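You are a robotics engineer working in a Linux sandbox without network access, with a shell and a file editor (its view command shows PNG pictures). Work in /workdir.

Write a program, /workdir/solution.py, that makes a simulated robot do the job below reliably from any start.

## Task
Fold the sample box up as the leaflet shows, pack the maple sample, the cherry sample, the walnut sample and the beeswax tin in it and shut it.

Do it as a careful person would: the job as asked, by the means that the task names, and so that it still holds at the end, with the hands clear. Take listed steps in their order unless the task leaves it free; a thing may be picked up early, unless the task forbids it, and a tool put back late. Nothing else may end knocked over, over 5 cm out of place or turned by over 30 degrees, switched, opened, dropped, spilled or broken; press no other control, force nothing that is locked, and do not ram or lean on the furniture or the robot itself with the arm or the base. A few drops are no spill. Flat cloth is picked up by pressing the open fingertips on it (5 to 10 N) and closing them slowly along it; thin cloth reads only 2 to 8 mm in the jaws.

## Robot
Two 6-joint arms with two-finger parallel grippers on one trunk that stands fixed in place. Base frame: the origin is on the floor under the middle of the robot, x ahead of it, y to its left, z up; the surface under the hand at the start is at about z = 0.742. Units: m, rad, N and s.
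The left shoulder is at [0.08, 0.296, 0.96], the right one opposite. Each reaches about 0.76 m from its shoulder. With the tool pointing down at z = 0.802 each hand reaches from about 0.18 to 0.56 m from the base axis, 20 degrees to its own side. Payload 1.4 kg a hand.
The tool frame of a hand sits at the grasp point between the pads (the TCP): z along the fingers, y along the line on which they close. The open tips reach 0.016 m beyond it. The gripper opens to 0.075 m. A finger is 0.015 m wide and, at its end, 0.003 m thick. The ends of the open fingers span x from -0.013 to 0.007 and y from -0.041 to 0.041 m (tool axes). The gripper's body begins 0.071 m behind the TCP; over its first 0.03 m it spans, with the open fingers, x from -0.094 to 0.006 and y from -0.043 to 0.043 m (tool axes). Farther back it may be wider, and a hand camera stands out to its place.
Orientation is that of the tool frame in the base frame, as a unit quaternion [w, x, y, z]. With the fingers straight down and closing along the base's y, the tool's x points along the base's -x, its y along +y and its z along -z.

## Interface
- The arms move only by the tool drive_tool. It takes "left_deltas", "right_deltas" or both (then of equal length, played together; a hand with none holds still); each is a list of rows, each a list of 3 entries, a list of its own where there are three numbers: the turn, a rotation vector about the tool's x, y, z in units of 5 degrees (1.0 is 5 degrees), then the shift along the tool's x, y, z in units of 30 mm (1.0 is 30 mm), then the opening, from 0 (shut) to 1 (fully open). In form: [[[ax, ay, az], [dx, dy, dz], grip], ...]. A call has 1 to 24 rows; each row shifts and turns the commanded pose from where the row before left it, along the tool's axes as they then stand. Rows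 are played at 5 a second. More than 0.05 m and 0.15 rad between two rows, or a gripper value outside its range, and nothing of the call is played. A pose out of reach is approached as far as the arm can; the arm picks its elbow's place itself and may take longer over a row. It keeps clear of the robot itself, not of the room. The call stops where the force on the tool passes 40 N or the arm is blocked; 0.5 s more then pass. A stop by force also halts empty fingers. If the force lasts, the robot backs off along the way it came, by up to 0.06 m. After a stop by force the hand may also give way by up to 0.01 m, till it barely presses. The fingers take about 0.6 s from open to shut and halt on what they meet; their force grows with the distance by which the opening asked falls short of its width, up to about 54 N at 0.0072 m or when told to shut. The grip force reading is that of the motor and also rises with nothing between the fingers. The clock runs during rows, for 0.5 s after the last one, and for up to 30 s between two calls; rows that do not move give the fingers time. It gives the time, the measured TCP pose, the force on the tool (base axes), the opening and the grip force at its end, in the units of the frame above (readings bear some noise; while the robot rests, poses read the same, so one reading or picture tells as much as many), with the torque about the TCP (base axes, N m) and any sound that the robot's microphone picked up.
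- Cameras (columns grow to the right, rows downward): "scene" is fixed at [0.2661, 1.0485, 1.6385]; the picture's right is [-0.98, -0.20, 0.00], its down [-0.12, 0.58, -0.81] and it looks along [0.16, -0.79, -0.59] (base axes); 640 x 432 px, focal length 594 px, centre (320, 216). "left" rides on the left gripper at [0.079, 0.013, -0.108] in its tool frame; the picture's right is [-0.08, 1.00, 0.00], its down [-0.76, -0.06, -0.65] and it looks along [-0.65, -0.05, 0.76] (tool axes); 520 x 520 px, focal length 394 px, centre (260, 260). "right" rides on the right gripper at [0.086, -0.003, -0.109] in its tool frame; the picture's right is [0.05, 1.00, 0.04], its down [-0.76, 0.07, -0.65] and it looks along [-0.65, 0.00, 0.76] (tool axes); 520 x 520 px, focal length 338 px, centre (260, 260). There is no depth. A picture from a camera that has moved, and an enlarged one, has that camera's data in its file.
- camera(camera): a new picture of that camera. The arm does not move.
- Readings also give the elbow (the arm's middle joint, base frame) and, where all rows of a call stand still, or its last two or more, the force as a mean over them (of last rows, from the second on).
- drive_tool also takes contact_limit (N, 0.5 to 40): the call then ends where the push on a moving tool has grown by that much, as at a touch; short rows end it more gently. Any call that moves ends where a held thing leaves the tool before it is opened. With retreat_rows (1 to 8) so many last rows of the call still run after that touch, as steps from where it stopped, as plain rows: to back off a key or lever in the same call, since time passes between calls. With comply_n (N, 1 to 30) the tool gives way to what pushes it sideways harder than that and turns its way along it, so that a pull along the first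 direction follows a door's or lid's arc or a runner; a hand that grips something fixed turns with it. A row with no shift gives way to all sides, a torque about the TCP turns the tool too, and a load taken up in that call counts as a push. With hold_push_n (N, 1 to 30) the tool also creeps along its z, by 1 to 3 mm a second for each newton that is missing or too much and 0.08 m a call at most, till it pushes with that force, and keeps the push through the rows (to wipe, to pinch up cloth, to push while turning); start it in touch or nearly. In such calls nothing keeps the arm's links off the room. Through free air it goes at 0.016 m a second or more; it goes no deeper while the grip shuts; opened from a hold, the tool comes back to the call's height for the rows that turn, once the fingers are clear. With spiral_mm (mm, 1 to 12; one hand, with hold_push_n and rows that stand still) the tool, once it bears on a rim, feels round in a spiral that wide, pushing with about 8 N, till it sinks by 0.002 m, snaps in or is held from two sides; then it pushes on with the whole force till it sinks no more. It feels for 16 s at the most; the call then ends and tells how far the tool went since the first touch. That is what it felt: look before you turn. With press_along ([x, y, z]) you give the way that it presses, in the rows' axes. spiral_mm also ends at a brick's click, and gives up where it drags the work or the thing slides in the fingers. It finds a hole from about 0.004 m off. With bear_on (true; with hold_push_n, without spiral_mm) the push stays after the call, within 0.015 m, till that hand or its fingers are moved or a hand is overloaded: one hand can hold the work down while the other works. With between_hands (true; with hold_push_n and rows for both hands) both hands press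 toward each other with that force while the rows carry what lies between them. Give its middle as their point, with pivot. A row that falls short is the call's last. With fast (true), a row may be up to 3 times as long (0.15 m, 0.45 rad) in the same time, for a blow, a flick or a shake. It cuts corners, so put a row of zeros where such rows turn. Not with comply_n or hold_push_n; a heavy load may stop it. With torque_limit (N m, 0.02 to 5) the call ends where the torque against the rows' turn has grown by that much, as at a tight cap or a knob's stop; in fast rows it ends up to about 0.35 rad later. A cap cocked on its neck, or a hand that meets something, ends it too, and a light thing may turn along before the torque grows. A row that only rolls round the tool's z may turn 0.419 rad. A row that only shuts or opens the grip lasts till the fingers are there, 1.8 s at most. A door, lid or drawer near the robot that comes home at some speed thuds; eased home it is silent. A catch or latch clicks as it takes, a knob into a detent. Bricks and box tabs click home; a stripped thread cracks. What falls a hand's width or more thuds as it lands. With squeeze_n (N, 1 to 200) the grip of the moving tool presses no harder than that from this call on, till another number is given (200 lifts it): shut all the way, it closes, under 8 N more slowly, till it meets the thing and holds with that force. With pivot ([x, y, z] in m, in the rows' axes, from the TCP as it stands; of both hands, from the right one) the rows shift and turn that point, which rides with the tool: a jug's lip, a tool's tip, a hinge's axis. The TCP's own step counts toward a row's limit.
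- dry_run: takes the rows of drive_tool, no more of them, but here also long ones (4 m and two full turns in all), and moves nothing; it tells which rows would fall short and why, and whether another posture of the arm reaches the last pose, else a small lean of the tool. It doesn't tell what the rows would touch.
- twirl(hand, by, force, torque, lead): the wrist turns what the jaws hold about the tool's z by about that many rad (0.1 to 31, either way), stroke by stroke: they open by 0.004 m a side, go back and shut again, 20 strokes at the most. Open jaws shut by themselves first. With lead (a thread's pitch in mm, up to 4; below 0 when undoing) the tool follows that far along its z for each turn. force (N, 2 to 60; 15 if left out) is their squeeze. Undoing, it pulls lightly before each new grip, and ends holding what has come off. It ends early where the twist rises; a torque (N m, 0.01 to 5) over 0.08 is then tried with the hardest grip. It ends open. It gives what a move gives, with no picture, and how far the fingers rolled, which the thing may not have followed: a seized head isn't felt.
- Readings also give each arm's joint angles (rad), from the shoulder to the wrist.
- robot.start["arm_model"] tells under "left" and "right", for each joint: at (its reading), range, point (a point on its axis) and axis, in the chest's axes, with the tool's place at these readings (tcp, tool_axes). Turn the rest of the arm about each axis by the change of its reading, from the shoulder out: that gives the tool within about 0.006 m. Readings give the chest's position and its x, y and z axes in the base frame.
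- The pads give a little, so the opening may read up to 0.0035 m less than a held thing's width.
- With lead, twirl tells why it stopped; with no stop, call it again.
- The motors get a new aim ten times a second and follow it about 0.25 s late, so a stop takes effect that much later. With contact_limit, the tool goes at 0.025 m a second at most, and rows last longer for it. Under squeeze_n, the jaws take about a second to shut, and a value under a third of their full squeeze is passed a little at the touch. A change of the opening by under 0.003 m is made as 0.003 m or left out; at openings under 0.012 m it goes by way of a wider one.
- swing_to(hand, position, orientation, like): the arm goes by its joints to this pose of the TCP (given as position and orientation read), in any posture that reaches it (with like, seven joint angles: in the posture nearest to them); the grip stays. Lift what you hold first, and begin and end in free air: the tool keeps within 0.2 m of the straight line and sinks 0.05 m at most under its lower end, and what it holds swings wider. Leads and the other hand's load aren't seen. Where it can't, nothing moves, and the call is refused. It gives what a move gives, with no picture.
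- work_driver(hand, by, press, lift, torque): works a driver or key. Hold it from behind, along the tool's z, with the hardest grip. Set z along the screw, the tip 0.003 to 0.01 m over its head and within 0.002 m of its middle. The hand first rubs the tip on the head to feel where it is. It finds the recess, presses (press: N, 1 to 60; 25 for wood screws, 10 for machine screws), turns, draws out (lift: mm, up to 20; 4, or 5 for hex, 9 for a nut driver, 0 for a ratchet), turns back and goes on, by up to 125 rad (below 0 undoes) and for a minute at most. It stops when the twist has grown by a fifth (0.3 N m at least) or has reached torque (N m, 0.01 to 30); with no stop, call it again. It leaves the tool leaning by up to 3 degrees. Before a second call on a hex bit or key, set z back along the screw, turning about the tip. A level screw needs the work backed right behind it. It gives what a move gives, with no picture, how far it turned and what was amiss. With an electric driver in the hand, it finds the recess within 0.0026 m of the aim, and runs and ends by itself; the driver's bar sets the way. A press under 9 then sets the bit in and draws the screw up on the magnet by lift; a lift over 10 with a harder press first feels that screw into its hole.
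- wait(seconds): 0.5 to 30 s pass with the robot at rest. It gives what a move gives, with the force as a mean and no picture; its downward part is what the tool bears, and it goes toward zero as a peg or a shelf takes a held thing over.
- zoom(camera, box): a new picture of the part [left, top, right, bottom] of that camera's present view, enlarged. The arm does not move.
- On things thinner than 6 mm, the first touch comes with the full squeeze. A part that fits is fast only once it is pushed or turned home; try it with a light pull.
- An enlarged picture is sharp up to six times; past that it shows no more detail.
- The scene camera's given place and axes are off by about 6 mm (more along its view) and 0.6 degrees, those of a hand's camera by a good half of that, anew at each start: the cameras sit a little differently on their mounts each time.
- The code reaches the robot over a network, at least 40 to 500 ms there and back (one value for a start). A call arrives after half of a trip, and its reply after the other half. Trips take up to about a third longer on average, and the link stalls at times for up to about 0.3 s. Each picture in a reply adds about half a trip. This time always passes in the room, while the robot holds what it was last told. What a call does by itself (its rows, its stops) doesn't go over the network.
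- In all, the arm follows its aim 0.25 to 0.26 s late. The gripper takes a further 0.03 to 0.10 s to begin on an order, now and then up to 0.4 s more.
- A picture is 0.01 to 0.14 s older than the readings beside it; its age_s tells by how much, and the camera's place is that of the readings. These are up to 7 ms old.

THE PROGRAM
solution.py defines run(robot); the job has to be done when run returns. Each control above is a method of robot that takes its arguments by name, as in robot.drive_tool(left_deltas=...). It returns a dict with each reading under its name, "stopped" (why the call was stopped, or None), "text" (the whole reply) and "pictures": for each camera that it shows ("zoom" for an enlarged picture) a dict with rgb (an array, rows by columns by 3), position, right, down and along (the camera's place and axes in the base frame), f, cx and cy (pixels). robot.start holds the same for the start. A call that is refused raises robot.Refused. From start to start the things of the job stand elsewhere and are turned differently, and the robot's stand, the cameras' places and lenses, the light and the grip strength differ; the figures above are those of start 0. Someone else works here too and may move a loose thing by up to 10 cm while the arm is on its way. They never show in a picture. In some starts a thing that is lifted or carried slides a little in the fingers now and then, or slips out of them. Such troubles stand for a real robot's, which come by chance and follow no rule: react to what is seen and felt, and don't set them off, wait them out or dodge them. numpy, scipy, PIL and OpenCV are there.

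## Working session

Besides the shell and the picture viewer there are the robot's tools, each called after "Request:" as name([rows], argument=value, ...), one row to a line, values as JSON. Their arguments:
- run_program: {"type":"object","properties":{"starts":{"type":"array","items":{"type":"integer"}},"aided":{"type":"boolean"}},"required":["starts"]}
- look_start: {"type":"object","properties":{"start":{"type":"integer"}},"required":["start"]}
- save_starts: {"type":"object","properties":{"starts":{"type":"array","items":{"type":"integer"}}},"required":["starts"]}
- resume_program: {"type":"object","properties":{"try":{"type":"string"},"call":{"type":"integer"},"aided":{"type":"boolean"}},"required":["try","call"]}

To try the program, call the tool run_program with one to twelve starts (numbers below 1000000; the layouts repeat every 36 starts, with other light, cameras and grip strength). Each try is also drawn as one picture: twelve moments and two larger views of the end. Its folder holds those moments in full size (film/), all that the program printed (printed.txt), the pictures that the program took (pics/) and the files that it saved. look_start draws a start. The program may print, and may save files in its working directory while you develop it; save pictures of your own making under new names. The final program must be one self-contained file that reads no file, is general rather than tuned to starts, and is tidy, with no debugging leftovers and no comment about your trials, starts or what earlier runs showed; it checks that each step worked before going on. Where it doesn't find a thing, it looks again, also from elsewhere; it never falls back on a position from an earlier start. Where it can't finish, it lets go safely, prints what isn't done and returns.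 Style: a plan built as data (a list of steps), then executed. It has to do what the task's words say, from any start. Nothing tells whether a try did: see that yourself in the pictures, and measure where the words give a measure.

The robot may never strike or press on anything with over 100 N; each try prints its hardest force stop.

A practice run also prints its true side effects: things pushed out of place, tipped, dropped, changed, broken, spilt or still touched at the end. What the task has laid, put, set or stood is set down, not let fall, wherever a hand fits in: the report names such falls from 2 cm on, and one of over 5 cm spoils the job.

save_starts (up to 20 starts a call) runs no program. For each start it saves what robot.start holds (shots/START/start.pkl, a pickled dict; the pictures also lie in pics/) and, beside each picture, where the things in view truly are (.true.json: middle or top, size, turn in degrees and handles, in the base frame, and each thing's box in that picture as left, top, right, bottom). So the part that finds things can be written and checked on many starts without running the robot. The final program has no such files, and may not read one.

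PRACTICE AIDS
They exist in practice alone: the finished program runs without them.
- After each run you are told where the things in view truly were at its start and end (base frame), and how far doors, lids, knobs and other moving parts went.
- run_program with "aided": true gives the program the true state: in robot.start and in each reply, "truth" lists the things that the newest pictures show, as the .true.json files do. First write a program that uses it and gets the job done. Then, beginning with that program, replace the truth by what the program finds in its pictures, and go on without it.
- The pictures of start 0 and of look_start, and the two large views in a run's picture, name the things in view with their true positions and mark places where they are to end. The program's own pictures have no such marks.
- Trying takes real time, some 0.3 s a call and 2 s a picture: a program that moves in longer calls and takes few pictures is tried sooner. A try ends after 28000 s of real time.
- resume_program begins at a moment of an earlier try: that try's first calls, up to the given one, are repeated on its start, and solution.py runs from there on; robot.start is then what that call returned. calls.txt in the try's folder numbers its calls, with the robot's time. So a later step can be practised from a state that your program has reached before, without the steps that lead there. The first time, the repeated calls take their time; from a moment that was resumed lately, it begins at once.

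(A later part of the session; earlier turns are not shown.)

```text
truly, at the start (base frame, m): sample box middle [0.458, -0.133, 0.741], turned 12.0 degrees; maple sample middle [0.596, 0.245, 0.748], turned -57.0 degrees; sample box inside top [0.458, -0.132, 0.742], turned 12.0 degrees; cherry sample middle [0.674, 0.186, 0.748], turned -142.0 degrees; walnut sample middle [0.528, 0.397, 0.748], turned -63.0 degrees; beeswax tin middle [0.412, -0.528, 0.749], turned 179.0 degrees; sample box left front ear middle [0.361, -0.264, 0.741], turned to -0.0 degrees (shut 90.0, open 0.0); sample box inner wall middle [0.492, -0.294, 0.741], turned to -0.0 degrees (shut 90.0, open 0.0); sample box wall top middle [0.486, -0.266, 0.741], turned to -0.0 degrees (shut 90.0, open 0.0); sample box front wall middle [0.48, -0.238, 0.741], turned to -0.0 degrees (shut 90.0, open 0.0); maple panel middle [0.552, 0.82, 0.809], turned -48.0 degrees; sample box left side middle [0.339, -0.159, 0.741], turned to 0.0 degrees (shut 90.0, open 0.0); sample box lid flap middle [0.394, 0.167, 0.741], turned to 0.0 degrees (shut 90.0, open 0.0)
truly, at the end (base frame, m): sample box middle [0.406, 0.009, 0.741], turned -2.0 degrees; maple sample middle [0.379, -0.036, 0.751], turned -2.0 degrees; sample box inside top [0.407, 0.011, 0.742], turned -2.0 degrees; cherry sample middle [0.379, 0.007, 0.751], turned 178.0 degrees; walnut sample middle [0.408, 0.059, 0.751], turned 178.0 degrees; beeswax tin middle [0.459, -0.004, 0.752], turned -62.0 degrees; sample box left back ear middle [0.342, 0.09, 0.766], turned to 89.5 degrees (shut 90.0, open 0.0); sample box wall top middle [0.404, -0.069, 0.792], turned to 81.8 degrees (shut 90.0, open 0.0); sample box back wall middle [0.409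, 0.092, 0.766], turned to 87.7 degrees (shut 90.0, open 0.0); sample box front wall middle [0.404, -0.073, 0.766], turned to 89.5 degrees (shut 90.0, open 0.0); sample box inner wall middle [0.404, -0.065, 0.768], turned to 97.3 degrees (shut 90.0, open 0.0); sample box left lid wing middle [0.315, 0.017, 0.769], turned to 91.3 degrees (shut 90.0, open 0.0); sample box left side middle [0.31, 0.012, 0.766], turned to 91.0 degrees (shut 90.0, open 0.0); sample box lid flap middle [0.404, -0.061, 0.764], turned to 85.0 degrees (shut 90.0, open 0.0); sample box lid middle [0.407, 0.016, 0.788], turned to 94.8 degrees (shut 90.0, open 0.0); sample box right back ear middle [0.476, 0.085, 0.765], turned to 89.5 degrees (shut 90.0, open 0.0)
truly, parts that move: sample box left front ear turns from 90 (shut) to 0 (open) degrees: -0 at the start, -60.9 to 171.4 on the way, 89.6 at the end; sample box inner wall turns from 90 (shut) to 0 (open) degrees: -0 at the start, -0 to 107.5 on the way, 97.3 at the end; sample box wall top turns from 90 (shut) to 0 (open) degrees: -0 at the start, -0 to 98.2 on the way, 81.8 at the end; sample box front wall turns from 90 (shut) to 0 (open) degrees: -0 at the start, -0.5 to 90.5 on the way, 89.5 at the end; sample box left side turns from 90 (shut) to 0 (open) degrees: 0 at the start, 0 to 156.6 on the way, 91 at the end; sample box lid flap turns from 90 (shut) to 0 (open) degrees: 0 at the start, 0 to 94.7 on the way, 85 at the end; sample box left lid wing turns from 90 (shut) to 0 (open) degrees: 0 at the start, 0 to 172 on the way, 91.3 at the end; sample box lid turns from 90 (shut) to 0 (open) degrees: -0 at the start, -3.8 to 94.8 on the way, 94.8 at the end
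97.3 lbe=89.5 lfe=89.6 llw=91.3 ls=91 lid=94.8 lf=85 wt=81.8 box [0.406, 0.009, 0.741] -2.0 tilt 0

start 90: the program ran to its end; ended at 1485 s after 772 calls; force stops 0; side effects: none; picture: runs/132_start90/film.png
truly, at the start (base frame, m): sample box middle [0.407, 0.1, 0.745], turned -147.0 degrees; maple sample middle [0.515, 0.292, 0.753], turned -167.0 degrees; sample box inside top [0.407, 0.099, 0.746], turned -147.0 degrees; cherry sample middle [0.32, 0.338, 0.753], turned 100.0 degrees; walnut sample middle [0.672, 0.201, 0.753], turned 6.0 degrees; beeswax tin middle [0.388, -0.319, 0.753], turned 109.0 degrees; sample box inner wall middle [0.316, 0.237, 0.745], turned to -0.0 degrees (shut 90.0, open 0.0); sample box wall top middle [0.331, 0.214, 0.745], turned to -0.0 degrees (shut 90.0, open 0.0); sample box right back ear middle [0.364, -0.056, 0.745], turned to 0.0 degrees (shut 90.0, open 0.0); sample box right side middle [0.305, 0.033, 0.745], turned to 0.0 degrees (shut 90.0, open 0.0); sample box front wall middle [0.347, 0.19, 0.745], turned to -0.0 degrees (shut 90.0, open 0.0); sample box left front ear middle [0.449, 0.257, 0.745], turned to -0.0 degrees (shut 90.0, open 0.0); sample box right front ear middle [0.245, 0.122, 0.745], turned to -0.0 degrees (shut 90.0, open 0.0); sample box right lid wing middle [0.431, -0.139, 0.745], turned to 0.0 degrees (shut 90.0, open 0.0); sample box back wall middle [0.466, 0.011, 0.745], turned to -0.0 degrees (shut 90.0, open 0.0); sample box left side middle [0.508, 0.168, 0.745], turned to 0.0 degrees (shut 90.0, open 0.0)
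truly, at the end (base frame, m): sample box middle [0.409, 0.001, 0.745], turned 178.0 degrees; sample box right back ear middle [0.339, -0.075, 0.77], turned to 89.5 degrees (shut 90.0, open 0.0); sample box wall top middle [0.411, 0.08, 0.797], turned to 78.4 degrees (shut 90.0, open 0.0); sample box back wall middle [0.407, -0.081, 0.771], turned to 87.7 degrees (shut 90.0, open 0.0); sample box front wall middle [0.411, 0.083, 0.771], turned to 89.6 degrees (shut 90.0, open 0.0); sample box inner wall middle [0.411, 0.076, 0.772], turned to 100.7 degrees (shut 90.0, open 0.0); sample box lid flap middle [0.411, 0.071, 0.768], turned to 85.0 degrees (shut 90.0, open 0.0); sample box right side middle [0.313, 0.004, 0.771], turned to 90.3 degrees (shut 90.0, open 0.0); sample box right lid wing middle [0.317, -0.001, 0.773], turned to 91.3 degrees (shut 90.0, open 0.0); sample box lid middle [0.409, -0.006, 0.793], turned to 94.8 degrees (shut 90.0, open 0.0)
truly, parts that move: sample box inner wall turns from 90 (shut) to 0 (open) degrees: -0 at the start, -0 to 105.6 on the way, 100.7 at the end; sample box wall top turns from 90 (shut) to 0 (open) degrees: -0 at the start, -0 to 98.5 on the way, 78.4 at the end; sample box right back ear turns from 90 (shut) to 0 (open) degrees: 0 at the start, -44.8 to 168.3 on the way, 89.5 at the end; sample box right side turns from 90 (shut) to 0 (open) degrees: 0 at the start, 0 to 150.9 on the way, 90.3 at the end; sample box front wall turns from 90 (shut) to 0 (open) degrees: -0 at the start, -0 to 90.6 on the way, 89.6 at the end; sample box left front ear turns from 90 (shut) to 0 (open) degrees: -0 at the start, -28.6 to 166.8 on the way, 89.6 at the end; sample box right front ear turns from 90 (shut) to 0 (open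) degrees: -0 at the start, -38.2 to 168.8 on the way, 89.6 at the end; sample box right lid wing turns from 90 (shut) to 0 (open) degrees: 0 at the start, 0 to 172 on the way, 91.3 at the end
7 lbe=89.5 lf=85 rbe=89.5 rfe=89.6 rlw=91.3 rs=90.3 wt=78.4 box [0.409, 0.001, 0.745] 178.0 tilt 0

start 91: the program ran to its end; ended at 1347 s after 715 calls; force stops 0; side effects: none; picture: runs/132_start91/film.png
truly, at the start (base frame, m): sample box middle [0.365, -0.087, 0.733], turned 173.0 degrees; maple sample middle [0.531, 0.121, 0.74], turned 163.0 degrees; sample box inside top [0.365, -0.089, 0.734], turned 173.0 degrees; cherry sample middle [0.289, 0.231, 0.74], turned 69.0 degrees; walnut sample middle [0.573, 0.2, 0.74], turned -39.0 degrees; beeswax tin middle [0.364, -0.462, 0.74], turned -58.0 degrees; sample box back wall middle [0.351, -0.194, 0.733], turned to -0.0 degrees (shut 90.0, open 0.0); sample box right back ear middle [0.23, -0.178, 0.733], turned to 0.0 degrees (shut 90.0, open 0.0); sample box right side middle [0.244, -0.072, 0.733], turned to 0.0 degrees (shut 90.0, open 0.0); sample box lid middle [0.338, -0.295, 0.733], turned to 0.0 degrees (shut 90.0, open 0.0); sample box right lid wing middle [0.227, -0.284, 0.733], turned to 0.0 degrees (shut 90.0, open 0.0); sample box front wall middle [0.379, 0.019, 0.733], turned to -0.0 degrees (shut 90.0, open 0.0); sample box left back ear middle [0.472, -0.209, 0.733], turned to 0.0 degrees (shut 90.0, open 0.0); sample box right front ear middle [0.258, 0.035, 0.733], turned to -0.0 degrees (shut 90.0, open 0.0); sample box left side middle [0.486, -0.103, 0.733], turned to 0.0 degrees (shut 90.0, open 0.0); sample box wall top middle [0.382, 0.048, 0.733], turned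 to -0.0 degrees (shut 90.0, open 0.0)
truly, at the end (base frame, m): sample box middle [0.39, -0.006, 0.733], turned -177.0 degrees; sample box right back ear middle [0.327, -0.088, 0.758], turned to 89.5 degrees (shut 90.0, open 0.0); sample box wall top middle [0.386, 0.072, 0.784], turned to 84.4 degrees (shut 90.0, open 0.0); sample box back wall middle [0.395, -0.089, 0.758], turned to 87.7 degrees (shut 90.0, open 0.0); sample box front wall middle [0.386, 0.075, 0.758], turned to 89.5 degrees (shut 90.0, open 0.0); sample box inner wall middle [0.387, 0.068, 0.759], turned to 94.8 degrees (shut 90.0, open 0.0); sample box right lid wing middle [0.299, -0.016, 0.761], turned to 90.8 degrees (shut 90.0, open 0.0); sample box lid flap middle [0.387, 0.064, 0.756], turned to 85.0 degrees (shut 90.0, open 0.0); sample box right side middle [0.294, -0.011, 0.758], turned to 89.7 degrees (shut 90.0, open 0.0); sample box lid middle [0.391, -0.013, 0.78], turned to 94.8 degrees (shut 90.0, open 0.0)
truly, parts that move: sample box back wall turns from 90 (shut) to 0 (open) degrees: -0 at the start, -9.7 to 90.5 on the way, 87.7 at the end; sample box right back ear turns from 90 (shut) to 0 (open) degrees: 0 at the start, -44.9 to 169.3 on the way, 89.5 at the end; sample box right side turns from 90 (shut) to 0 (open) degrees: 0 at the start, 0 to 151.1 on the way, 89.7 at the end; sample box lid turns from 90 (shut) to 0 (open) degrees: 0 at the start, -3.4 to 94.8 on the way, 94.8 at the end; sample box right lid wing turns from 90 (shut) to 0 (open) degrees: 0 at the start, 0 to 172 on the way, 90.8 at the end; sample box front wall turns from 90 (shut) to 0 (open) degrees: -0 at the start, -0.1 to 90.7 on the way, 89.5 at the end; sample box left back ear turns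 from 90 (shut) to 0 (open) degrees: 0 at the start, -33.3 to 170.1 on the way, 89.5 at the end; sample box right front ear turns from 90 (shut) to 0 (open) degrees: -0 at the start, -39.3 to 166.3 on the way, 89.6 at the end
 lbe=89.5 lid=94.8 lf=85 rbe=89.5 rlw=90.8 rs=89.7 wt=84.4 box [0.39, -0.006, 0.733] -177.0 tilt 0
```

```bash
cd /workdir && ./outs 'Trouble|TROUBLE|GAVE UP$|ALL DONE|Error|stopped in' | cut -c1-260
```

```text
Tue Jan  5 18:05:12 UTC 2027
== /workdir/runs/132_start80
Trouble at the step 'roll the front wall over the ears and lock it': the tabs don't click into their slots.
   TROUBLE at call 369 roll_front>seat_tabs fw=49.9 iw=64.7 lbe=-15.5 lfe=88.8 ls=89.1 rbe=-40.6 rfe=88.7 rs=90.6 wt=55.6 box [0.399, -0.071, 0.739] 1.0 tilt 0
Trouble at the step 'roll the front wall over the ears and lock it': the tabs don't click into their slots.
   TROUBLE at call 408 roll_front>seat_tabs fw=49.4 iw=65.1 lbe=-15.5 lfe=89.1 ls=89.2 rfe=89 rs=90.7 wt=55.5 box [0.4, -0.068, 0.739] 2.0 tilt 0
   [440] stopped in row 6 (left hand): the force on the tool passed its limit at 40 N (the readings are from after the stop); the commanded pose is now the measured one
Trouble at the step 'roll the front wall over the ears and lock it': the tabs don't click into their slots.
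   TROUBLE at call 450 roll_front>seat_tabs fw=51.3 iw=66.1 lbe=-15.6 lfe=89.8 ls=88.8 rbe=-40.6 rfe=89.3 rs=90.8 wt=53.7 box [0.4, -0.067, 0.739] 2.0 tilt 0
Trouble at the step 'roll the front wall over the ears and lock it': the tabs don't click into their slots.
   TROUBLE at call 491 roll_front>seat_tabs fw=49.7 iw=65.7 lbe=-15.6 lfe=88.3 ls=89.8 rbe=-40.6 rfe=88 rs=90.9 wt=55.4 box [0.401, -0.066, 0.739] 2.0 tilt 0
Trouble at the step 'roll the front wall over the ears and lock it': the tabs don't click into their slots.
   TROUBLE at call 529 roll_front>seat_tabs fw=49.6 iw=65.7 lbe=-15.6 lfe=88.4 ls=89.7 rbe=-40.6 rfe=88.1 rs=90.9 wt=55.4 box [0.402, -0.065, 0.739] 3.0 tilt 0
== /workdir/runs/132_start81
   [391] stopped in row 6 (right hand): the force on the tool passed its limit at 40 N (the readings are from after the stop); the commanded pose is now the measured one
Trouble at the step 'shut the lid': the lid doesn't stay shut.
   TROUBLE at call 756 press_lid fw=89.5 iw=96.1 lfe=89.6 lid=88.2 lf=90.2 rbe=89.5 rfe=89.6 rlw=91.7 rs=90.7 wt=83.2 box [0.398, 0.003, 0.748] -178.0 tilt 0
Trouble at the step 'shut the lid': the lid doesn't stay shut.
   TROUBLE at call 783 press_lid fw=89.5 iw=96.1 lfe=89.6 llw=94.8 lid=88.2 lf=90.2 rbe=89.5 rfe=89.6 rlw=91.7 rs=90.7 wt=83.3 box [0.398, 0.003, 0.748] -178.0 tilt 0
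Trouble at the step 'shut the lid': the lid doesn't stay shut.
   TROUBLE at call 810 press_lid fw=89.5 iw=96.1 lfe=89.6 llw=94.8 ls=91.4 lid=88.2 lf=90.1 rfe=89.6 rlw=91.7 rs=90.7 wt=83.3 box [0.398, 0.003, 0.748] -178.0 tilt 0
Trouble at the step 'shut the lid': the lid doesn't stay shut.
   TROUBLE at call 837 press_lid bw=87.2 fw=89.5 iw=96.1 lfe=89.6 lid=88.2 lf=90.1 rbe=89.5 rfe=89.6 rlw=91.7 rs=90.7 wt=83.4 box [0.398, 0.003, 0.748] -178.0 tilt 0
Trouble at the step 'shut the lid': the lid doesn't stay shut.
   TROUBLE at call 864 press_lid fw=89.5 iw=96.1 lfe=89.6 llw=94.8 lid=88.2 lf=90 rbe=89.5 rfe=89.6 rlw=91.7 rs=90.7 wt=83.4 box [0.398, 0.003, 0.748] -178.0 tilt 0
== /workdir/runs/132_start82
   [586] stopped in row 6 (right hand): the force on the tool passed its limit at 40 N (the readings are from after the stop); the commanded pose is now the measured one
ALL DONE bw=87.7 fw=89.5 iw=93.8 lbe=89.5 lfe=89.6 llw=90 ls=90.2 lf=85 rbe=89.5 wt=85.4 box [0.398, -0.009, 0.737] 3.0 tilt 0
== /workdir/runs/132_start83
Trouble at the step 'pack the walnut sample': the walnut sample doesn't go down to its place.
   TROUBLE at call 659 pack>put bw=11.2 fw=89.5 iw=93.9 lbe=89.9 ls=91.2 rbe=88.9 rfe=89.6 rs=90.4 wt=85.3 box [0.4, -0.004, 0.744] -180.0 tilt 0
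ALL DONE bw=87.7 fw=89.5 iw=93.9 lbe=89.5 lf=84.9 rbe=89.5 rfe=89.6 rlw=88.6 rs=90.4 wt=85.3 box [0.398, 0.003, 0.744] 179.0 tilt 0
== /workdir/runs/132_start84
ALL DONE bw=87.6 fw=89.5 iw=94.3 lfe=89.6 lf=86.6 rbe=89.5 rfe=89.6 rlw=91.3 rs=89.9 wt=84.9 box [0.391, 0.004, 0.736] -179.0 tilt 0
== /workdir/runs/132_start85
Trouble at the step 'shut the lid': the lid doesn't stay shut.
   TROUBLE at call 717 press_lid fw=89.5 iw=93.4 lfe=89.6 lid=88.7 lf=90 rbe=89.5 rfe=89.6 rlw=92.8 rs=90.7 wt=85.8 box [0.386, -0.005, 0.74] -180.0 tilt 0
Trouble at the step 'shut the lid': the lid doesn't stay shut.
   TROUBLE at call 744 press_lid bw=87.2 fw=89.5 iw=93.5 lid=88.7 lf=90 rbe=89.5 rfe=89.6 rlw=92.8 rs=90.7 wt=85.8 box [0.386, -0.005, 0.74] -180.0 tilt 0
Trouble at the step 'shut the lid': the lid doesn't stay shut.
   TROUBLE at call 771 press_lid bw=87.2 fw=89.5 iw=93.5 lid=88.7 lf=89.9 rbe=89.5 rfe=89.6 rlw=92.8 rs=90.7 wt=85.9 box [0.386, -0.005, 0.74] -180.0 tilt 0
Trouble at the step 'shut the lid': the lid doesn't stay shut.
   TROUBLE at call 798 press_lid bw=87.2 fw=89.5 iw=93.6 lid=88.7 lf=89.9 rbe=89.5 rfe=89.6 rlw=92.8 rs=90.7 wt=85.9 box [0.386, -0.005, 0.74] -180.0 tilt 0
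Trouble at the step 'shut the lid': the lid doesn't stay shut.
   TROUBLE at call 825 press_lid fw=89.5 iw=93.6 lfe=89.6 lid=88.7 lf=89.8 rbe=89.5 rfe=89.6 rlw=92.8 rs=90.7 wt=85.9 box [0.386, -0.005, 0.74] -180.0 tilt 0
== /workdir/runs/132_start86
   [353] stopped in row 8 (right hand): the force on the tool passed its limit at 41 N (the readings are from after the stop); the commanded pose is now the measured one
   [579] stopped in row 6 (left hand): the force on the tool passed its limit at 40 N (the readings are from after the stop); the commanded pose is now the measured one
ALL DONE bw=87.7 fw=89.6 iw=100.5 lbe=89.5 lf=84.7 rbe=89.5 rfe=89.6 rlw=91.9 rs=89.8 wt=78.8 box [0.398, -0.004, 0.743] 178.0 tilt 0
== /workdir/runs/132_start87
   [316] stopped in row 4 (left hand): the force on the tool passed its limit at 46 N (the readings are from after the stop); the commanded pose is now the measured one
Trouble at the step 'shut the lid': the box isn't seen where it should be.
   TROUBLE at call 725 press_lid>inspect>watch fw=89.5 iw=94.9 lfe=89.6 lid=94.8 lf=85 rbe=89.5 rfe=89.6 rlw=90.2 rs=89.7 wt=84.3 box [0.406, 0.003, 0.733] 180.0 tilt 0
ALL DONE bw=87.7 fw=89.5 iw=94.9 lfe=89.6 lf=85 rbe=89.5 rfe=89.6 rlw=90.2 rs=89.7 wt=84.3 box [0.406, 0.003, 0.733] 180.0 tilt 0
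== /workdir/runs/132_start88
   [359] stopped in row 6 (right hand): the force on the tool passed its limit at 40 N (the readings are from after the stop); the commanded pose is now the measured one
ALL DONE bw=87.5 fw=89.5 iw=94.2 lfe=89.6 lf=86.8 rbe=89.5 rfe=89.6 rlw=90.5 rs=90.3 wt=85 box [0.395, 0.001, 0.735] -177.0 tilt 0
== /workdir/runs/132_start89
ALL DONE bw=87.7 fw=89.5 iw=97.3 lbe=89.5 lfe=89.6 llw=91.3 ls=91 lid=94.8 lf=85 wt=81.8 box [0.406, 0.009, 0.741] -2.0 tilt 0
== /workdir/runs/132_start90
ALL DONE bw=87.7 fw=89.6 iw=100.7 lbe=89.5 lf=85 rbe=89.5 rfe=89.6 rlw=91.3 rs=90.3 wt=78.4 box [0.409, 0.001, 0.745] 178.0 tilt 0
== /workdir/runs/132_start91
ALL DONE bw=87.7 fw=89.5 iw=94.8 lbe=89.5 lid=94.8 lf=85 rbe=89.5 rlw=90.8 rs=89.7 wt=84.4 box [0.39, -0.006, 0.733] -177.0 tilt 0
```

```bash
cd /workdir && cat src/shut.py && cat src/pack.py
```

```text
    # ------------------------------------------------------------ the back wall and the lid

    def lidding(self, R, wall, lid, share=1.0):
        """The goal for shut fingers that hold back wall and lid at these angles, their tips a little past the free edge."""
        carton, front = self.carton, self.carton.way(0, -1, 0)
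        steep = 180 - carton.ajar() + carton.angles["flap"] > 46
        name, lidward, angle = ("lid", 0.2855, wall + lid) if steep else ("flap", 0.328, wall + lid + 25)
        T = carton.frames({"back wall": wall, "lid": lid, "flap": carton.angles["flap"] + 10 * share})[name]
        edge = apply(T, (0, lidward, -CARD / 2))
        depth = min(np.interp(angle, (40, 90), (0.025, 0.032)), 1.1 * ((edge - corner_drop(R))[2] - self.table - 0.005))
        rise = np.interp(wall + lid, (60, 140), (30, -50))
        force = share * np.interp(wall + lid, (20, 60), (2, 1.2)) * (cosd(rise) * front + sind(rise) * EZ)
        corner = TIP + np.sign(R[:, 1] @ front) * 0.003 * EY
        return Goal(tip_at(R, edge + depth * (sind(28) * front - cosd(28) * EZ if angle < 62 else -T[:3, 1]), corner), force, corner)

    def lifting(self, R, stages):
        """The goals for a hand that comes down behind the lid and takes it through those stages that lie ahead."""
        carton = self.carton
        touching = self.lidding(R, carton.angles["back wall"], carton.angles["lid"], 0).pose
        return ([Goal(pose(None, carton.way(0, 0.012 + 0.6 * up, up)) @ touching) for up in (0.055, 0)]
                + [self.lidding(R, *stage) for stage in stages[:-1] if sum(stage) > 178 - carton.ajar()] + [self.lidding(R, *stages[-1])])

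    def slanted(self, lidward, lean):
        """(Cost, orientation) of a hand that leans along the box, its fingers pointing toward the lid (1) or the front (-1)."""
        tilt = turn(np.cross(self.carton.way(0, lidward, 0), EZ), lean)
        for side, aside in itertools.product((1, -1), (0, 15, -15, 30, -30)):
            yield abs(aside) / 2, tilt @ tool_axes(-EZ, self.carton.way(side, 0, 0)) @ turn(EY, aside)

    def lifters(self, way):
        options = [Option(cost, [goal.pose for goal in way(R)], R) for cost, R in self.slanted(-1, 50)]
        return self.feasible(self.hand("lid"), options, but=self.carton.carried_by("back wall"))

    def raise_back(self, handles, least=30):
        """Folds the back wall up against the ears; let go, it springs about half way back."""
        hand, carton = self.hand("lid"), self.carton
        if carton.angles["back wall"] >= least:
            return

        def easing(R):
            goals = [self.lidding(R, *stage) for stage in ((72, 9, 0.5), (52, 3, 0), (30, 0, 0))]
            return goals + [Goal(pose(None, carton.way(0, 0.04, 0.05)) @ goals[-1].pose)]

        self.free_hands()
        option = self.hold_by(other_hand(hand), handles, self.lifters(lambda R: self.lifting(R, RISING) + easing(R)))
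        R = option.detail
        self.approach(hand, option, 0, joining=True)
        self.recheck(hand)
        self.unsure = {"back wall": (10, 92), "lid": (-5, 90)}
        self.rig.move({hand: self.lifting(R, RISING)}, speed=0.06, rest=7)
        s1(self, hand); peek(self, tag='lid') #D
        peek(self, other_hand(hand), 'lid') #D
        self.rig.move({hand: easing(R)}, speed=0.08, rest=1)
        carton.angles.update({"back wall": 39, "lid": 5})
        self.inspect(other_hand(hand))
        if carton.angles["back wall"] < least:
            raise Failure("the back wall doesn't come up")

    def lay_back(self, handles, most=20):
        """Bends the lid back down to the table, where its wings and its flap can be folded."""
        hand, rig, carton = self.hand("lid"), self.rig, self.carton

        def goal(R, share, off=0.0, force=0.0):
            T = carton.frames({name: share * carton.angles[name] for name in ("back wall", "lid")})["lid"]
            return Goal(tip_at(R, apply(T, (0, 0.165, CARD / 2 + off)), lowest(R)), -force * T[:3, 2], TIP)

        if 180 - carton.ajar() <= most:
            return
        options = [Option(cost, [goal(R, 1, 0.04).pose, goal(R, 1).pose, goal(R, 0).pose], R)
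                   for cost, R in self.leanings(hand, carton.at(0, 150, 0), 20)]
        self.free_hands()
        option = self.hold_by(other_hand(hand), handles, self.feasible(hand, options, still=2))
        R = option.detail
        self.approach(hand, option, 0, joining=True)
        self.recheck(hand)
        self.unsure = {"back wall": (0, 50), "lid": (-10, 25)}
        rig.move({hand: [goal(R, 1), *(goal(R, share, force=2.5 - share) for share in (0.75, 0.5, 0.25)), goal(R, 0, force=12)]}, speed=0.06, rest=3)
        s1(self, hand); peek(self, tag='lid') #D
        rig.move({hand: [goal(R, 0), goal(R, 0.5), goal(R, 1, 0.04)]}, speed=0.08)
        carton.angles.update({"back wall": 10, "lid": 0})
        self.inspect(other_hand(hand))
        if 180 - carton.ajar() > most:
            raise Failure("the lid doesn't stay down")

    def pinning(self, R, ajar, radius, push, press, gap=0.07):
        """The goal for a hand with one fingertip on the lid, so far from its crease, and the other behind the back wall."""
        carton = self.carton
        point = apply(carton.frames({"back wall": 90, "lid": 90 - ajar})["lid"], (0, 0.1325 + radius, -CARD / 2))
        tip = TIP + np.sign(R[2, 1]) * gap / 2 * EY
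        steeper = turn(np.cross(carton.way(0, 1, 0), EZ), 14)
        return Goal(tip_at(steeper @ R, point, tip), carton.way(0, -push, -press), tip, gap)

    def tucking(self, R, lidward, up, push=0.0, press=0.0, nearer=0.0):
        """The goal for the upper corner of shut fingertips that point at the front of the box."""
        corner = TIP + np.sign(R[2, 1]) * 0.003 * EY
        return Goal(tip_at(R, self.carton.at(nearer, lidward, up), corner), self.carton.way(0, push, -press), corner)

    def guide_flap(self, R, S):
        """Bends the hanging flap in by its edge, a little harder each time, till the other hand can press it down behind the front wall."""
        hand, holder, rig, carton, push = self.hand("front"), self.hand("lid"), self.rig, self.carton, 3.5

        def work(*stages):
            """Gives how far in the guiding fingers have got, and how high the pressing one still is."""
            goals = {hand: [], holder: []}
            for (nearer, lidward, up), force, ajar, press in stages:
                goals[hand].append(self.tucking(R, lidward, up, force, 0, nearer))
                goals[holder].append(self.pinning(S, ajar, 0.055 / cosd(ajar), max(force, 1.5), press))
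            rig.move(goals, speed=0.03, rest=1)
            s1(self, hand, goals[hand][-1].point, '%.1f' % push); s1(self, holder, goals[holder][-1].point); peek(self, hand, 'lid') #D
            guide, presser = (carton.measure(apply(rig.tool(side), way[-1].point)) for side, way in goals.items())
            return guide[1], presser[2]

        work(((0, -116, 68), 0, 24, 3.2), ((0, -100, 68), 0.5, 24, 3.2), ((0, -85, 67), 2.8, 24, 4))
        while push < 9:
            short = -71.5 - work(((0, -70, 66), push, 24, 4.5))[0]
            if short < 0 and work(((0, -69, 59), push, 23, 5), ((15, -69, 58), push, 18, 9), ((40, -69, 58), push, 8, 17))[1] < 62:
                rig.move({hand: [self.tucking(R, -82, 60, 0, 0, 25), self.tucking(R, -116, 90)],
                          holder: self.pinning(S, 0, 0.055, 2, 15)}, speed=0.08)
                return
            push += np.clip(0.3 * short, 0.5, 1.5)
        raise Failure("the flap doesn't go in")

    def tuck_flap(self):
        """Brings the lid over with one hand; the other steadies the box, then guides the flap in behind the front wall."""
        hand, holder, rig, carton = self.hand("front"), self.hand("lid"), self.rig, self.carton
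        stages, steeper = (*RISING, (90, 30), (90, 45)), turn(np.cross(carton.way(0, -1, 0), EZ), 27)
        if carton.ajar() < 13:
            return
        self.free_hands()
        options = [Option(cost, [self.tucking(*stage).pose for stage in ((R, -135, 115), (R, -74, 57), (steeper @ R, -69, 58))], R)
                   for cost, R in self.slanted(1, 45)]
        lifter, option = self.team(self.lifters(lambda R: self.lifting(R, stages)), self.feasible(hand, options, but=ROLLED, still=1))
        R, S = option.detail, lifter.detail
        self.approach(holder, lifter, 0)
        self.approach(hand, option, 0, joining=True)
        self.recheck(*HANDS)
        rig.move({hand: [self.tucking(R, -74, *stage) for stage in ((64,), (56,), (57, 1.5, 10))]}, speed=0.06)
        self.unsure = CLOSING
        rig.move({holder: [*self.lifting(S, stages), self.pinning(S, 43, 0.105, 0.8, 1.6, 0),
                           self.pinning(S, 42, 0.062, 1, 3), self.pinning(S, 33, 0.062, 1.2, 3)]}, speed=0.06)
        rig.move({hand: [self.tucking(R, -74, 57), self.tucking(R, -84, 62), self.tucking(R, -116, 60), self.tucking(steeper @ R, -116, 68)]}, speed=0.1)
        self.guide_flap(steeper @ R, S)
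        carton.angles.update({"back wall": 88, "lid": 90, "flap": 88})
        self.inspect(hand)
        if carton.ajar() >= 13:
            raise Failure("the flap doesn't stay behind the front wall")

    def press_lid(self):
        """Presses the lid level with the walls, where the spring of its flap keeps it."""
        hand, carton = self.hand("front"), self.carton
        options = [Option(cost, [tip_at(R, carton.at(0, -50, up), lowest(R)) for up in (110, 52)])
                   for cost, R in self.leanings(hand, carton.at(0, -50, 50), 30)]
        option = self.choose(hand, options, still=1)
        self.approach(hand, option, 0)
        T, self.unsure = self.recheck(hand) @ option.poses[1], CLOSING
        for press in range(2, 17, 2):
            self.rig.move({hand: Goal(T, -press * EZ, TIP)}, speed=0.04, rest=1)
            s1(self, hand, lowest(T), 'pressed') #D
            height = carton.measure(apply(self.rig.tool(hand), lowest(T)))[2]
            if height < 53.5:
                break
        self.inspect(hand)
        if height > 57 or carton.ajar() > 8:
            raise Failure("the lid doesn't stay shut")

    # ------------------------------------------------------------ mishaps

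    def back_off(self):
        """Gets both hands clear, whatever they were doing: a lifted box is set down, then the worker leaves, then the holder."""
        rig = self.rig
        for hand, T in self.clasping.items():
            if rig.tool(hand)[2, 3] > T[2, 3] + 0.01:
                with contextlib.suppress(Failure):
                    rig.move({hand: Goal(T)}, speed=0.08, rest=1)
        for hand in sorted(HANDS, key=lambda hand: hand in self.clasping or rig.arms[hand].load[2] < -5):
            try:
                self.leave(hand)
            except Failure:
                self.leave(other_hand(hand))
                self.leave(hand)
        for hand in HANDS:
            with contextlib.suppress(Failure):
                self.park(hand)
        for hand in HANDS:
            self.park(hand)

    def leave(self, hand):
        """Lets go of what a hand touches. A thing that is still held goes back to its place."""
        rig, arm = self.rig, self.rig.arms[hand]
        if len(arm.held) and self.grips(hand, self.carried):
            place = self.items[self.carried].place
            self.rise(hand)
            self.travel(hand, arm.solve(raised(place @ self.grasp, 0.06), USUAL_POSTURE)[0])
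            self.put(hand, place)
        elif len(arm.held):
            T = rig.tool(hand) @ inverse(self.grasp)
            self.items[self.carried].place = pose(tool_axes(EZ, T[:3, 0]), (*T[:2, 3], self.table))
            self.carried, arm.held = None, np.zeros((0, 4))
        wider = min(0.075, rig.gap(hand) + 0.012) if rig.gap(hand) > 0.0005 or hand in self.clasping else 0
        pushing = arm.load.any()
        rig.move({hand: [Goal(rig.tool(hand), opening=wider)]}, rest=4, squeeze_n=200)
        self.clasping.pop(hand, None)
        self.rise(hand, 0.06 * pushing)

    def rise(self, hand, least=0.0):
        """Draws a hand up and back along its fingers till it is over the box's walls."""
        T = self.rig.aim(hand)
        way, height = unit(EZ - T[:3, 2]), max(least, self.table + 0.13 - apply(T, TIP)[2])
        for share in (1, 0.75, 0.5):
            above = pose(None, way / way[2] * share * height) @ T
            if self.postures(hand, [above]):
                return self.rig.move({hand: Goal(above)}, speed=0.08)

    def find_box(self):
        try:
            self.inspect(self.hand("front"), 0.048)
        except Failure:
            self.inspect(self.hand("lid"), 0.048)

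    def carry_out(self, words, moves):
        """Does a step of the plan; after a mishap it looks at the box and begins the step anew. Tells whether it worked."""
        for self.setbacks in range(5):
            try:
                if self.setbacks:
                    self.back_off()
                if self.setbacks and self.carton:
                    self.find_box()
                for action, *arguments in moves:
                    dev_before(self, action, arguments) #D
                    action(self, *arguments)
                    dev_after(self) #D
                return True
            except Exception as trouble:
                print(f"Trouble at the step '{words}': {trouble}.")
                dev_trouble(self) #D
        return False

    # ------------------------------------------------------------ handling the things to pack

    def workplace(self, station):
        """The pose of the box at a station."""
        (frontward, least, from_rim, lidwards), near = STATIONS[station], self.carton.near
        ahead = next(x for x in np.arange(least, 1, CELL) if x > 0.522 or from_rim < self.tabletop.from_rim[
            tuple(cells(np.array([(x, near * (frontward - lidward)) for lidward in lidwards])).T)].min())
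        ahead -= np.clip(0.165 - self.tabletop.from_leaflet[tuple(cells(vec(ahead, near * frontward)))], 0, 0.014)
        return pose(turn(EZ, 90 + 90 * near), (ahead, near * (frontward - max(0, ahead - 0.49)), self.carton.place[2, 3]))

    def hand_for(self, name):
        return HANDS[int(self.items[name].place[1, 3] < 0)]

    def update_items(self, views, within=0.15):
        """Moves the known things to where these pictures show them; tells which were seen."""
        def unlike(pair):
            return self.items[pair[0]].unlike(pair[1])

        matched = {}
        for name, item in sorted(itertools.product(self.items, self.items_in(views)), key=unlike):
            if (name not in matched and name not in self.packed and item not in matched.values() and item.distance(self.items[name]) < within
                    and item.is_round == self.items[name].is_round and unlike((name, item)) < 0.7):
                print('    seen', name, (item.place[:2, 3] - self.items[name].place[:2, 3]) * 1000, '%.2f' % unlike((name, item)), item.size[0] * 1000 // 1) #D
                matched[name], self.items[name].place = item, item.place
        return list(matched)

    def sights(self, name, view):
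        """Whether a picture shows a thing near its last place, on the table or on the card. Notes where."""
        known = self.items[name]
        if name in self.update_items([view]):
            return True
        for x, y in itertools.product((0, -0.035, 0.035), repeat=2):
            seen = Item(known.is_round, pose(None, (x, y, 0)) @ known.place)
            seen.fit(view)
            if seen.quality > 0.87 and all(seen.distance(other) > 0.035 for other in self.items.values() if other is not known):
                print('    on card', name, x, y, seen.quality) #D
                known.place = seen.place
                return True
        return False

    def find_item(self, name):
        """Looks for a thing from above its last place, then all over the table."""
        hand, point = self.hand_for(name), self.items[name].place[:3, 3]
        self.viewpoint(hand, point, self.rig.arms[hand].chain.points[0] - point)
        if self.sights(name, self.rig.look(hand)):
            return
        with contextlib.suppress(Failure):
            self.inspect(hand)
        for hands, jitter in (([hand], 0), ([other_hand(hand)], 0), (HANDS, 0.25)):
            if name in self.update_items(self.overview(hands, jitter), 2):
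                return
        raise Failure(f"the {name} isn't found")

    def plan_carry(self, hand, name, places):
        """Picks one of the places (cost, pose) and a grasp, as the tool's pose in the thing's frame, that suits it."""
        item, options = self.items[name], []
        neighbours = [other.block() for other in self.items.values() if other is not item]
        for heading, lean in itertools.product(range(0, 360, 30 if item.is_round else 180), range(-50, 31, 10)):
            R = turn(EZ, heading) @ tool_axes(-EZ, EX) @ turn(EY, lean)
            grasp = tip_at(R, (0.005 + 0.005 * abs(R[2, 0])) * EZ)
            taking = [item.place @ grasp @ STAND_OFF, item.place @ grasp, raised(item.place @ grasp, 0.04)]
            tips = np.column_stack([apply(taking[1], [TIP + side * (item.size[1] / 2 + 0.01) * EY for side in (1, -1)]), [0.003] * 2])
            crowding = max(0, 0.004 - min(block.clearance(tips) for block in neighbours)) * 1e4
            if self.postures(hand, taking):
                for cost, place in places:
                    place = place @ pose(turn(EZ, -heading))
                    options.append(Option(cost + abs(lean) / 2 + crowding, taking + [raised(place @ grasp, 0.07), place @ grasp], (grasp, place)))
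        option = self.choose(hand, options, item.size[1], but=[*self.items, *ROLLED, "near back ear", "far back ear"])
        return option.postures, *option.detail

    def take(self, name, places):
        """Picks a thing up and carries it to above one of the places. Gives the hand and that place."""
        item, rig = self.items[name], self.rig
        for _ in range(5):
            hand, expected = self.hand_for(name), item.place
            self.park(other_hand(hand))
            try:
                postures, grasp, place = self.plan_carry(hand, name, places)
            except Failure:
                self.draw_out(hand, name)
                continue
            self.set_gap(hand, 0.075)
            self.travel(hand, postures[0])
            if not self.sights(name, rig.look(hand)):
                self.find_item(name)
            item.place = min((item.place @ pose(turn(EZ, angle)) for angle in range(0, 360, 1 if item.is_round else 180)),
                             key=lambda turned: abs(difference(expected, turned)[5]))
            if np.linalg.norm(difference(expected, item.place) * (1, 1, 0, 0, 0, 0.1)) > 0.025:
                continue
            self.travel(hand, postures[0])
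            if self.lift(hand, name, grasp, 0.022):
                self.travel(hand, postures[3])
                return hand, place
        raise Failure(f"the {name} can't be picked up")

    def lift(self, hand, name, grasp, spare):
        """Grips a thing, from jaws that are wider by so much, and raises it. Tells whether it has come along."""
        item, rig, T = self.items[name], self.rig, self.items[name].place @ grasp
        rig.move({hand: [Goal(raised(T, 0.03), opening=item.size[1] + spare), Goal(T)]}, speed=0.08)
        self.settle(hand, Goal(T), 0.002)
        rig.move({hand: Goal(rig.aim(hand), opening=0)}, rest=5, squeeze_n=22)
        grasp = inverse(item.place) @ rig.tool(hand)
        rig.move({hand: Goal(raised(T, 0.04))}, speed=0.08)
        print('    took', name, 'gap %.1f' % (rig.gap(hand) * 1000), apply(grasp, TIP) * 1000) #D
        if self.grips(hand, name):
            item.size = item.size * rig.gap(hand) / item.size[1]
            self.carried, self.grasp = name, pose(None, EY * -apply(grasp, TIP)) @ grasp
            rig.arms[hand].held = item.balls(inverse(self.grasp))
        return self.grips(hand, name)

    def grips(self, hand, name):
        return abs(self.rig.gap(hand) - self.items[name].size[1]) < 0.008

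    def put(self, hand, place, spare=0.018):
        """Lowers the held thing onto a place, opens the jaws by so much and rises. Tells whether it was held to the end."""
        rig, name, T = self.rig, self.carried, place @ self.grasp
        with contextlib.suppress(Halt):
            rig.move({hand: Goal(raised(T, 0.06))}, speed=0.08)
            self.settle(hand, Goal(raised(T, 0.06)))
            T = raised(rig.aim(hand), -0.0615)
            if self.grips(hand, name):
                rig.move({hand: [Goal(raised(T, 0.02)), Goal(T, rows=3)]}, speed=0.05)
        s1(self, hand, tag='put') #D
        held = self.grips(hand, name)
        if held and rig.tool(hand)[2, 3] > T[2, 3] + 0.01:
            raise Failure(f"the {name} doesn't go down to its place")
        rig.move({hand: [Goal(rig.aim(hand), opening=self.items[name].size[1] + spare), Goal(rig.aim(hand), rows=5), Goal(raised(T, 0.07))]},
                 speed=0.06, squeeze_n=200)
        self.items[name].place, self.carried, rig.arms[hand].held = place, None, np.zeros((0, 4))
        return held

    def draw_out(self, hand, name):
        """Drags a thing that lies too far off or too cramped for a grasp to a better place, with the fingertips on its top."""
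        item, rig, pulls = self.items[name], self.rig, []
        home = (rig.arms[hand].chain.points[0] - item.place[:3, 3]) * (1, 1, 0)
        spot = apply(item.place, item.size * (0.25 * (item.place[:3, 0] @ unit(home)) * (np.linalg.norm(home) > 0.45), 0, 1))
        for aside, length in itertools.product(range(0, 360, 15), (0.06, 0.1, 0.14)):
            pull = turn(EZ, aside) @ unit(home) * length
            track = [item.balls(pose(None, pull * share - 0.008 * EZ) @ item.place) for share in (0.33, 0.67, 1)]
            room = min(thing.clearance(np.vstack(track)) for thing in self.low_things([name])[1:] + [self.tabletop])
            palm = np.array([[*(item.place[:3, 3] + pull + 0.09 * EZ), 0.08]])
            cramped = max(0, -min(block.clearance(palm) for block in self.carton.blocks()))
            if self.tabletop.room(track[-1]) > 0.02:
                pulls.append((abs(np.linalg.norm(home - pull) - 0.45) + 10 * max(0, 0.012 - room) + 3 * cramped, aside, length, pull))
        options = [Option(1000 * cost + more, [tip_at(R, spot + way) for way in (0.03 * EZ, 0, pull, pull + 0.05 * EZ)], pull)
                   for cost, *_, pull in sorted(pulls)[:8] for more, R in self.leanings(hand, spot, 60)]
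        option = self.choose(hand, options, but=[name])
        self.approach(hand, option, 0)
        (_, first, last, above), pull = option.poses, option.detail
        force = 3 * unit(pull) - 7 * EZ
        rig.move({hand: [Goal(first), Goal(first, -7 * EZ, TIP), Goal(first, force, TIP), Goal(last, force, TIP), Goal(last), Goal(above)]}, speed=0.05)
        print('    dragged', name, pull * 1000) #D
        item.place = pose(None, pull) @ item.place
        self.find_item(name)

    def clear_bench(self):
        """Sets the things to pack down within easy reach and out of the way of the folding."""
        places = [*map(self.workplace, STATIONS)]
        needed = [Block(place, (-0.06, -0.24, -1), (0.06, 0.38, 1)) for place in places[1:]]
        places += [blend(self.carton.place, places[0], share) for share in (0.15, 0.4, 0.7)]
        needed += [Block(place, (-u, front, -1), (u, back, 1)) for place in places
                   for u, front, back in ((0.16, -0.16, 0.28), (0.11, -0.21, 0.345))]

        def homeward(name, point):
            return (self.rig.arms[self.hand_for(name)].chain.points[0] - point) * (1, 1, 0)

        def reach(name, point):
            return np.linalg.norm(homeward(name, point))

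        def in_the_way(name, place, margin):
            return min(block.clearance(self.items[name].balls(place)) for block in needed) < margin

        def free_spots(name, heading, margin):
            item, others, spots = self.items[name], self.low_things([name])[1:], []
            for point in GROUND[42::3, ::2].reshape(-1, 3) + self.table * EZ:
                place = pose(turn(EZ, heading), point)
                if (0.22 < reach(name, point) < 0.54 and self.tabletop.room(item.corners(place)) > 0.008 + margin
                        and not in_the_way(name, place, margin)
                        and min(thing.clearance(item.balls(place)) for thing in others) > 0.016 + margin):
                    spots.append((100 * (abs(point[1]) + abs(point[0] - 0.33)), place))
            return [(cost, place @ pose(turn(EZ, angle))) for cost, place in sorted(spots, key=lambda spot: spot[0])[:100:10]
                    for angle in range(0, 360, 90 if item.is_round else 180)]

        lanes = [pose(tool_axes(EZ, homeward(name, item.place[:3, 3])), item.place[:3, 3])
                 for name, item in self.items.items() if reach(name, item.place[:3, 3]) > 0.54]
        needed += [Block(lane, (0, -0.04, -1), (0.13, 0.04, 1)) for lane in lanes]
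        tended = set()
        for _ in range(8):
            names = [name for name, item in self.items.items() if in_the_way(name, item.place, -0.02 * (name in tended))
                     or reach(name, item.place[:3, 3]) > 0.48 and name not in tended]
            if not names:
                return
            name = min(names, key=lambda name: reach(name, self.items[name].place[:3, 3]))
            spots = free_spots(name, 0, 0.012) or sum((free_spots(name, heading, 0) for heading in (0, 45, 90, 135)), [])
            if spots:
                self.put(*self.take(name, spots))
                print('  staged', name, self.items[name].place[:2, 3] * 1000) #D
            tended.add(name)
        raise Failure("the things to pack stay in the way")

    def berth(self, name):
        """Where a thing goes in the box: the samples in a row from the front, the tin beside them, all clear of the wings."""
        (length, width, _), across = 1000 * self.items[SAMPLES[0]].size, 1000 * self.items[TIN].size[0]
        end = 88 - (176 - length - across) / 3
        lidwards = dict(zip(SAMPLES, (-54 + width / 2, -45 + 1.5 * width, 72 - width / 2)))
        spot = (across / 2 - end, -15) if name == TIN else (0 if name == SAMPLES[2] else end - length / 2, lidwards[name])
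        return pose(self.carton.place[:3, :3], self.carton.at(*spot, 1.5))

    def pack(self, name):
        """Sets a thing down in the open box."""
        carton, item = self.carton, self.items[name]
        if name in self.packed:
            return
        self.free_hands()
        before = carton.place
        hand, place = self.take(name, [(0, self.berth(name) @ pose(turn(EZ, angle))) for angle in (0, 180)])
        self.recheck(hand)
        place = carton.place @ inverse(before) @ place
        for again in (True, True, False):
            held, seen = self.put(hand, place, 0.0036), copy.copy(item)
            self.rig.robot.tag = 'packed' #D
            seen.fit(self.rig.look(hand))
            print('    sights', name, 'q %.2f' % seen.quality, mm(self, seen.place[:3, 3])[:2], difference(place, seen.place)[[0, 1, 5]] * (1000, 1000, 57.3)) #D
            self.rig.robot.tag = ''; items_truth(self) #D
            if seen.quality < 0.66 and not held:
                raise Failure(f"the {name} has slipped out of the fingers")
            if not again or seen.quality < 0.8 or seen.distance(item) < 0.007:
                break
            item.place = seen.place
            if not self.lift(hand, name, self.grasp, 0.008):
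                break
        self.packed.add(name)

    def close_ranks(self):
        """Pushes the first two samples together toward the front wall, leaving a slot for the flap."""
        rig, carton, width = self.rig, self.carton, 1000 * self.items[SAMPLES[0]].size[1]
        hand, nearer = min(HANDS, key=lambda hand: abs(rig.tool(hand)[1, 3])), carton.measure(self.berth(SAMPLES[0])[:3, 3])[0]
        first, last = 2 * width - 34, 2 * width - 62 + 1.2 * (43 - width)
        option = self.choose(hand, [Option(cost, [tip_at(R, carton.at(nearer, *spot)) for spot in ((first, 70), (first, 9), (last, 9))])
                                    for cost, R in Crease(carton, "back wall").straddles()])
        self.approach(hand, option, 0)
        moved = self.recheck(hand)
        above, behind, ahead = (moved @ T for T in option.poses)
        rig.move({hand: [Goal(raised(behind, 0.02)), Goal(behind)]}, speed=0.06)
        pushing = Goal(ahead, carton.way(0, -0.4, 0), TIP)
        rig.move({hand: pushing}, speed=0.03, rest=1)
        self.settle(hand, pushing)
        s1(self, hand, tag='pushed') #D
        reached = carton.measure(apply(rig.tool(hand), TIP))[1]
        rig.move({hand: [Goal(behind), Goal(above)]}, speed=0.06)
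        peek(self, hand, 'packed'); items_truth(self) #D
        if reached > last + 4:
            raise Failure("the samples don't close up")
```

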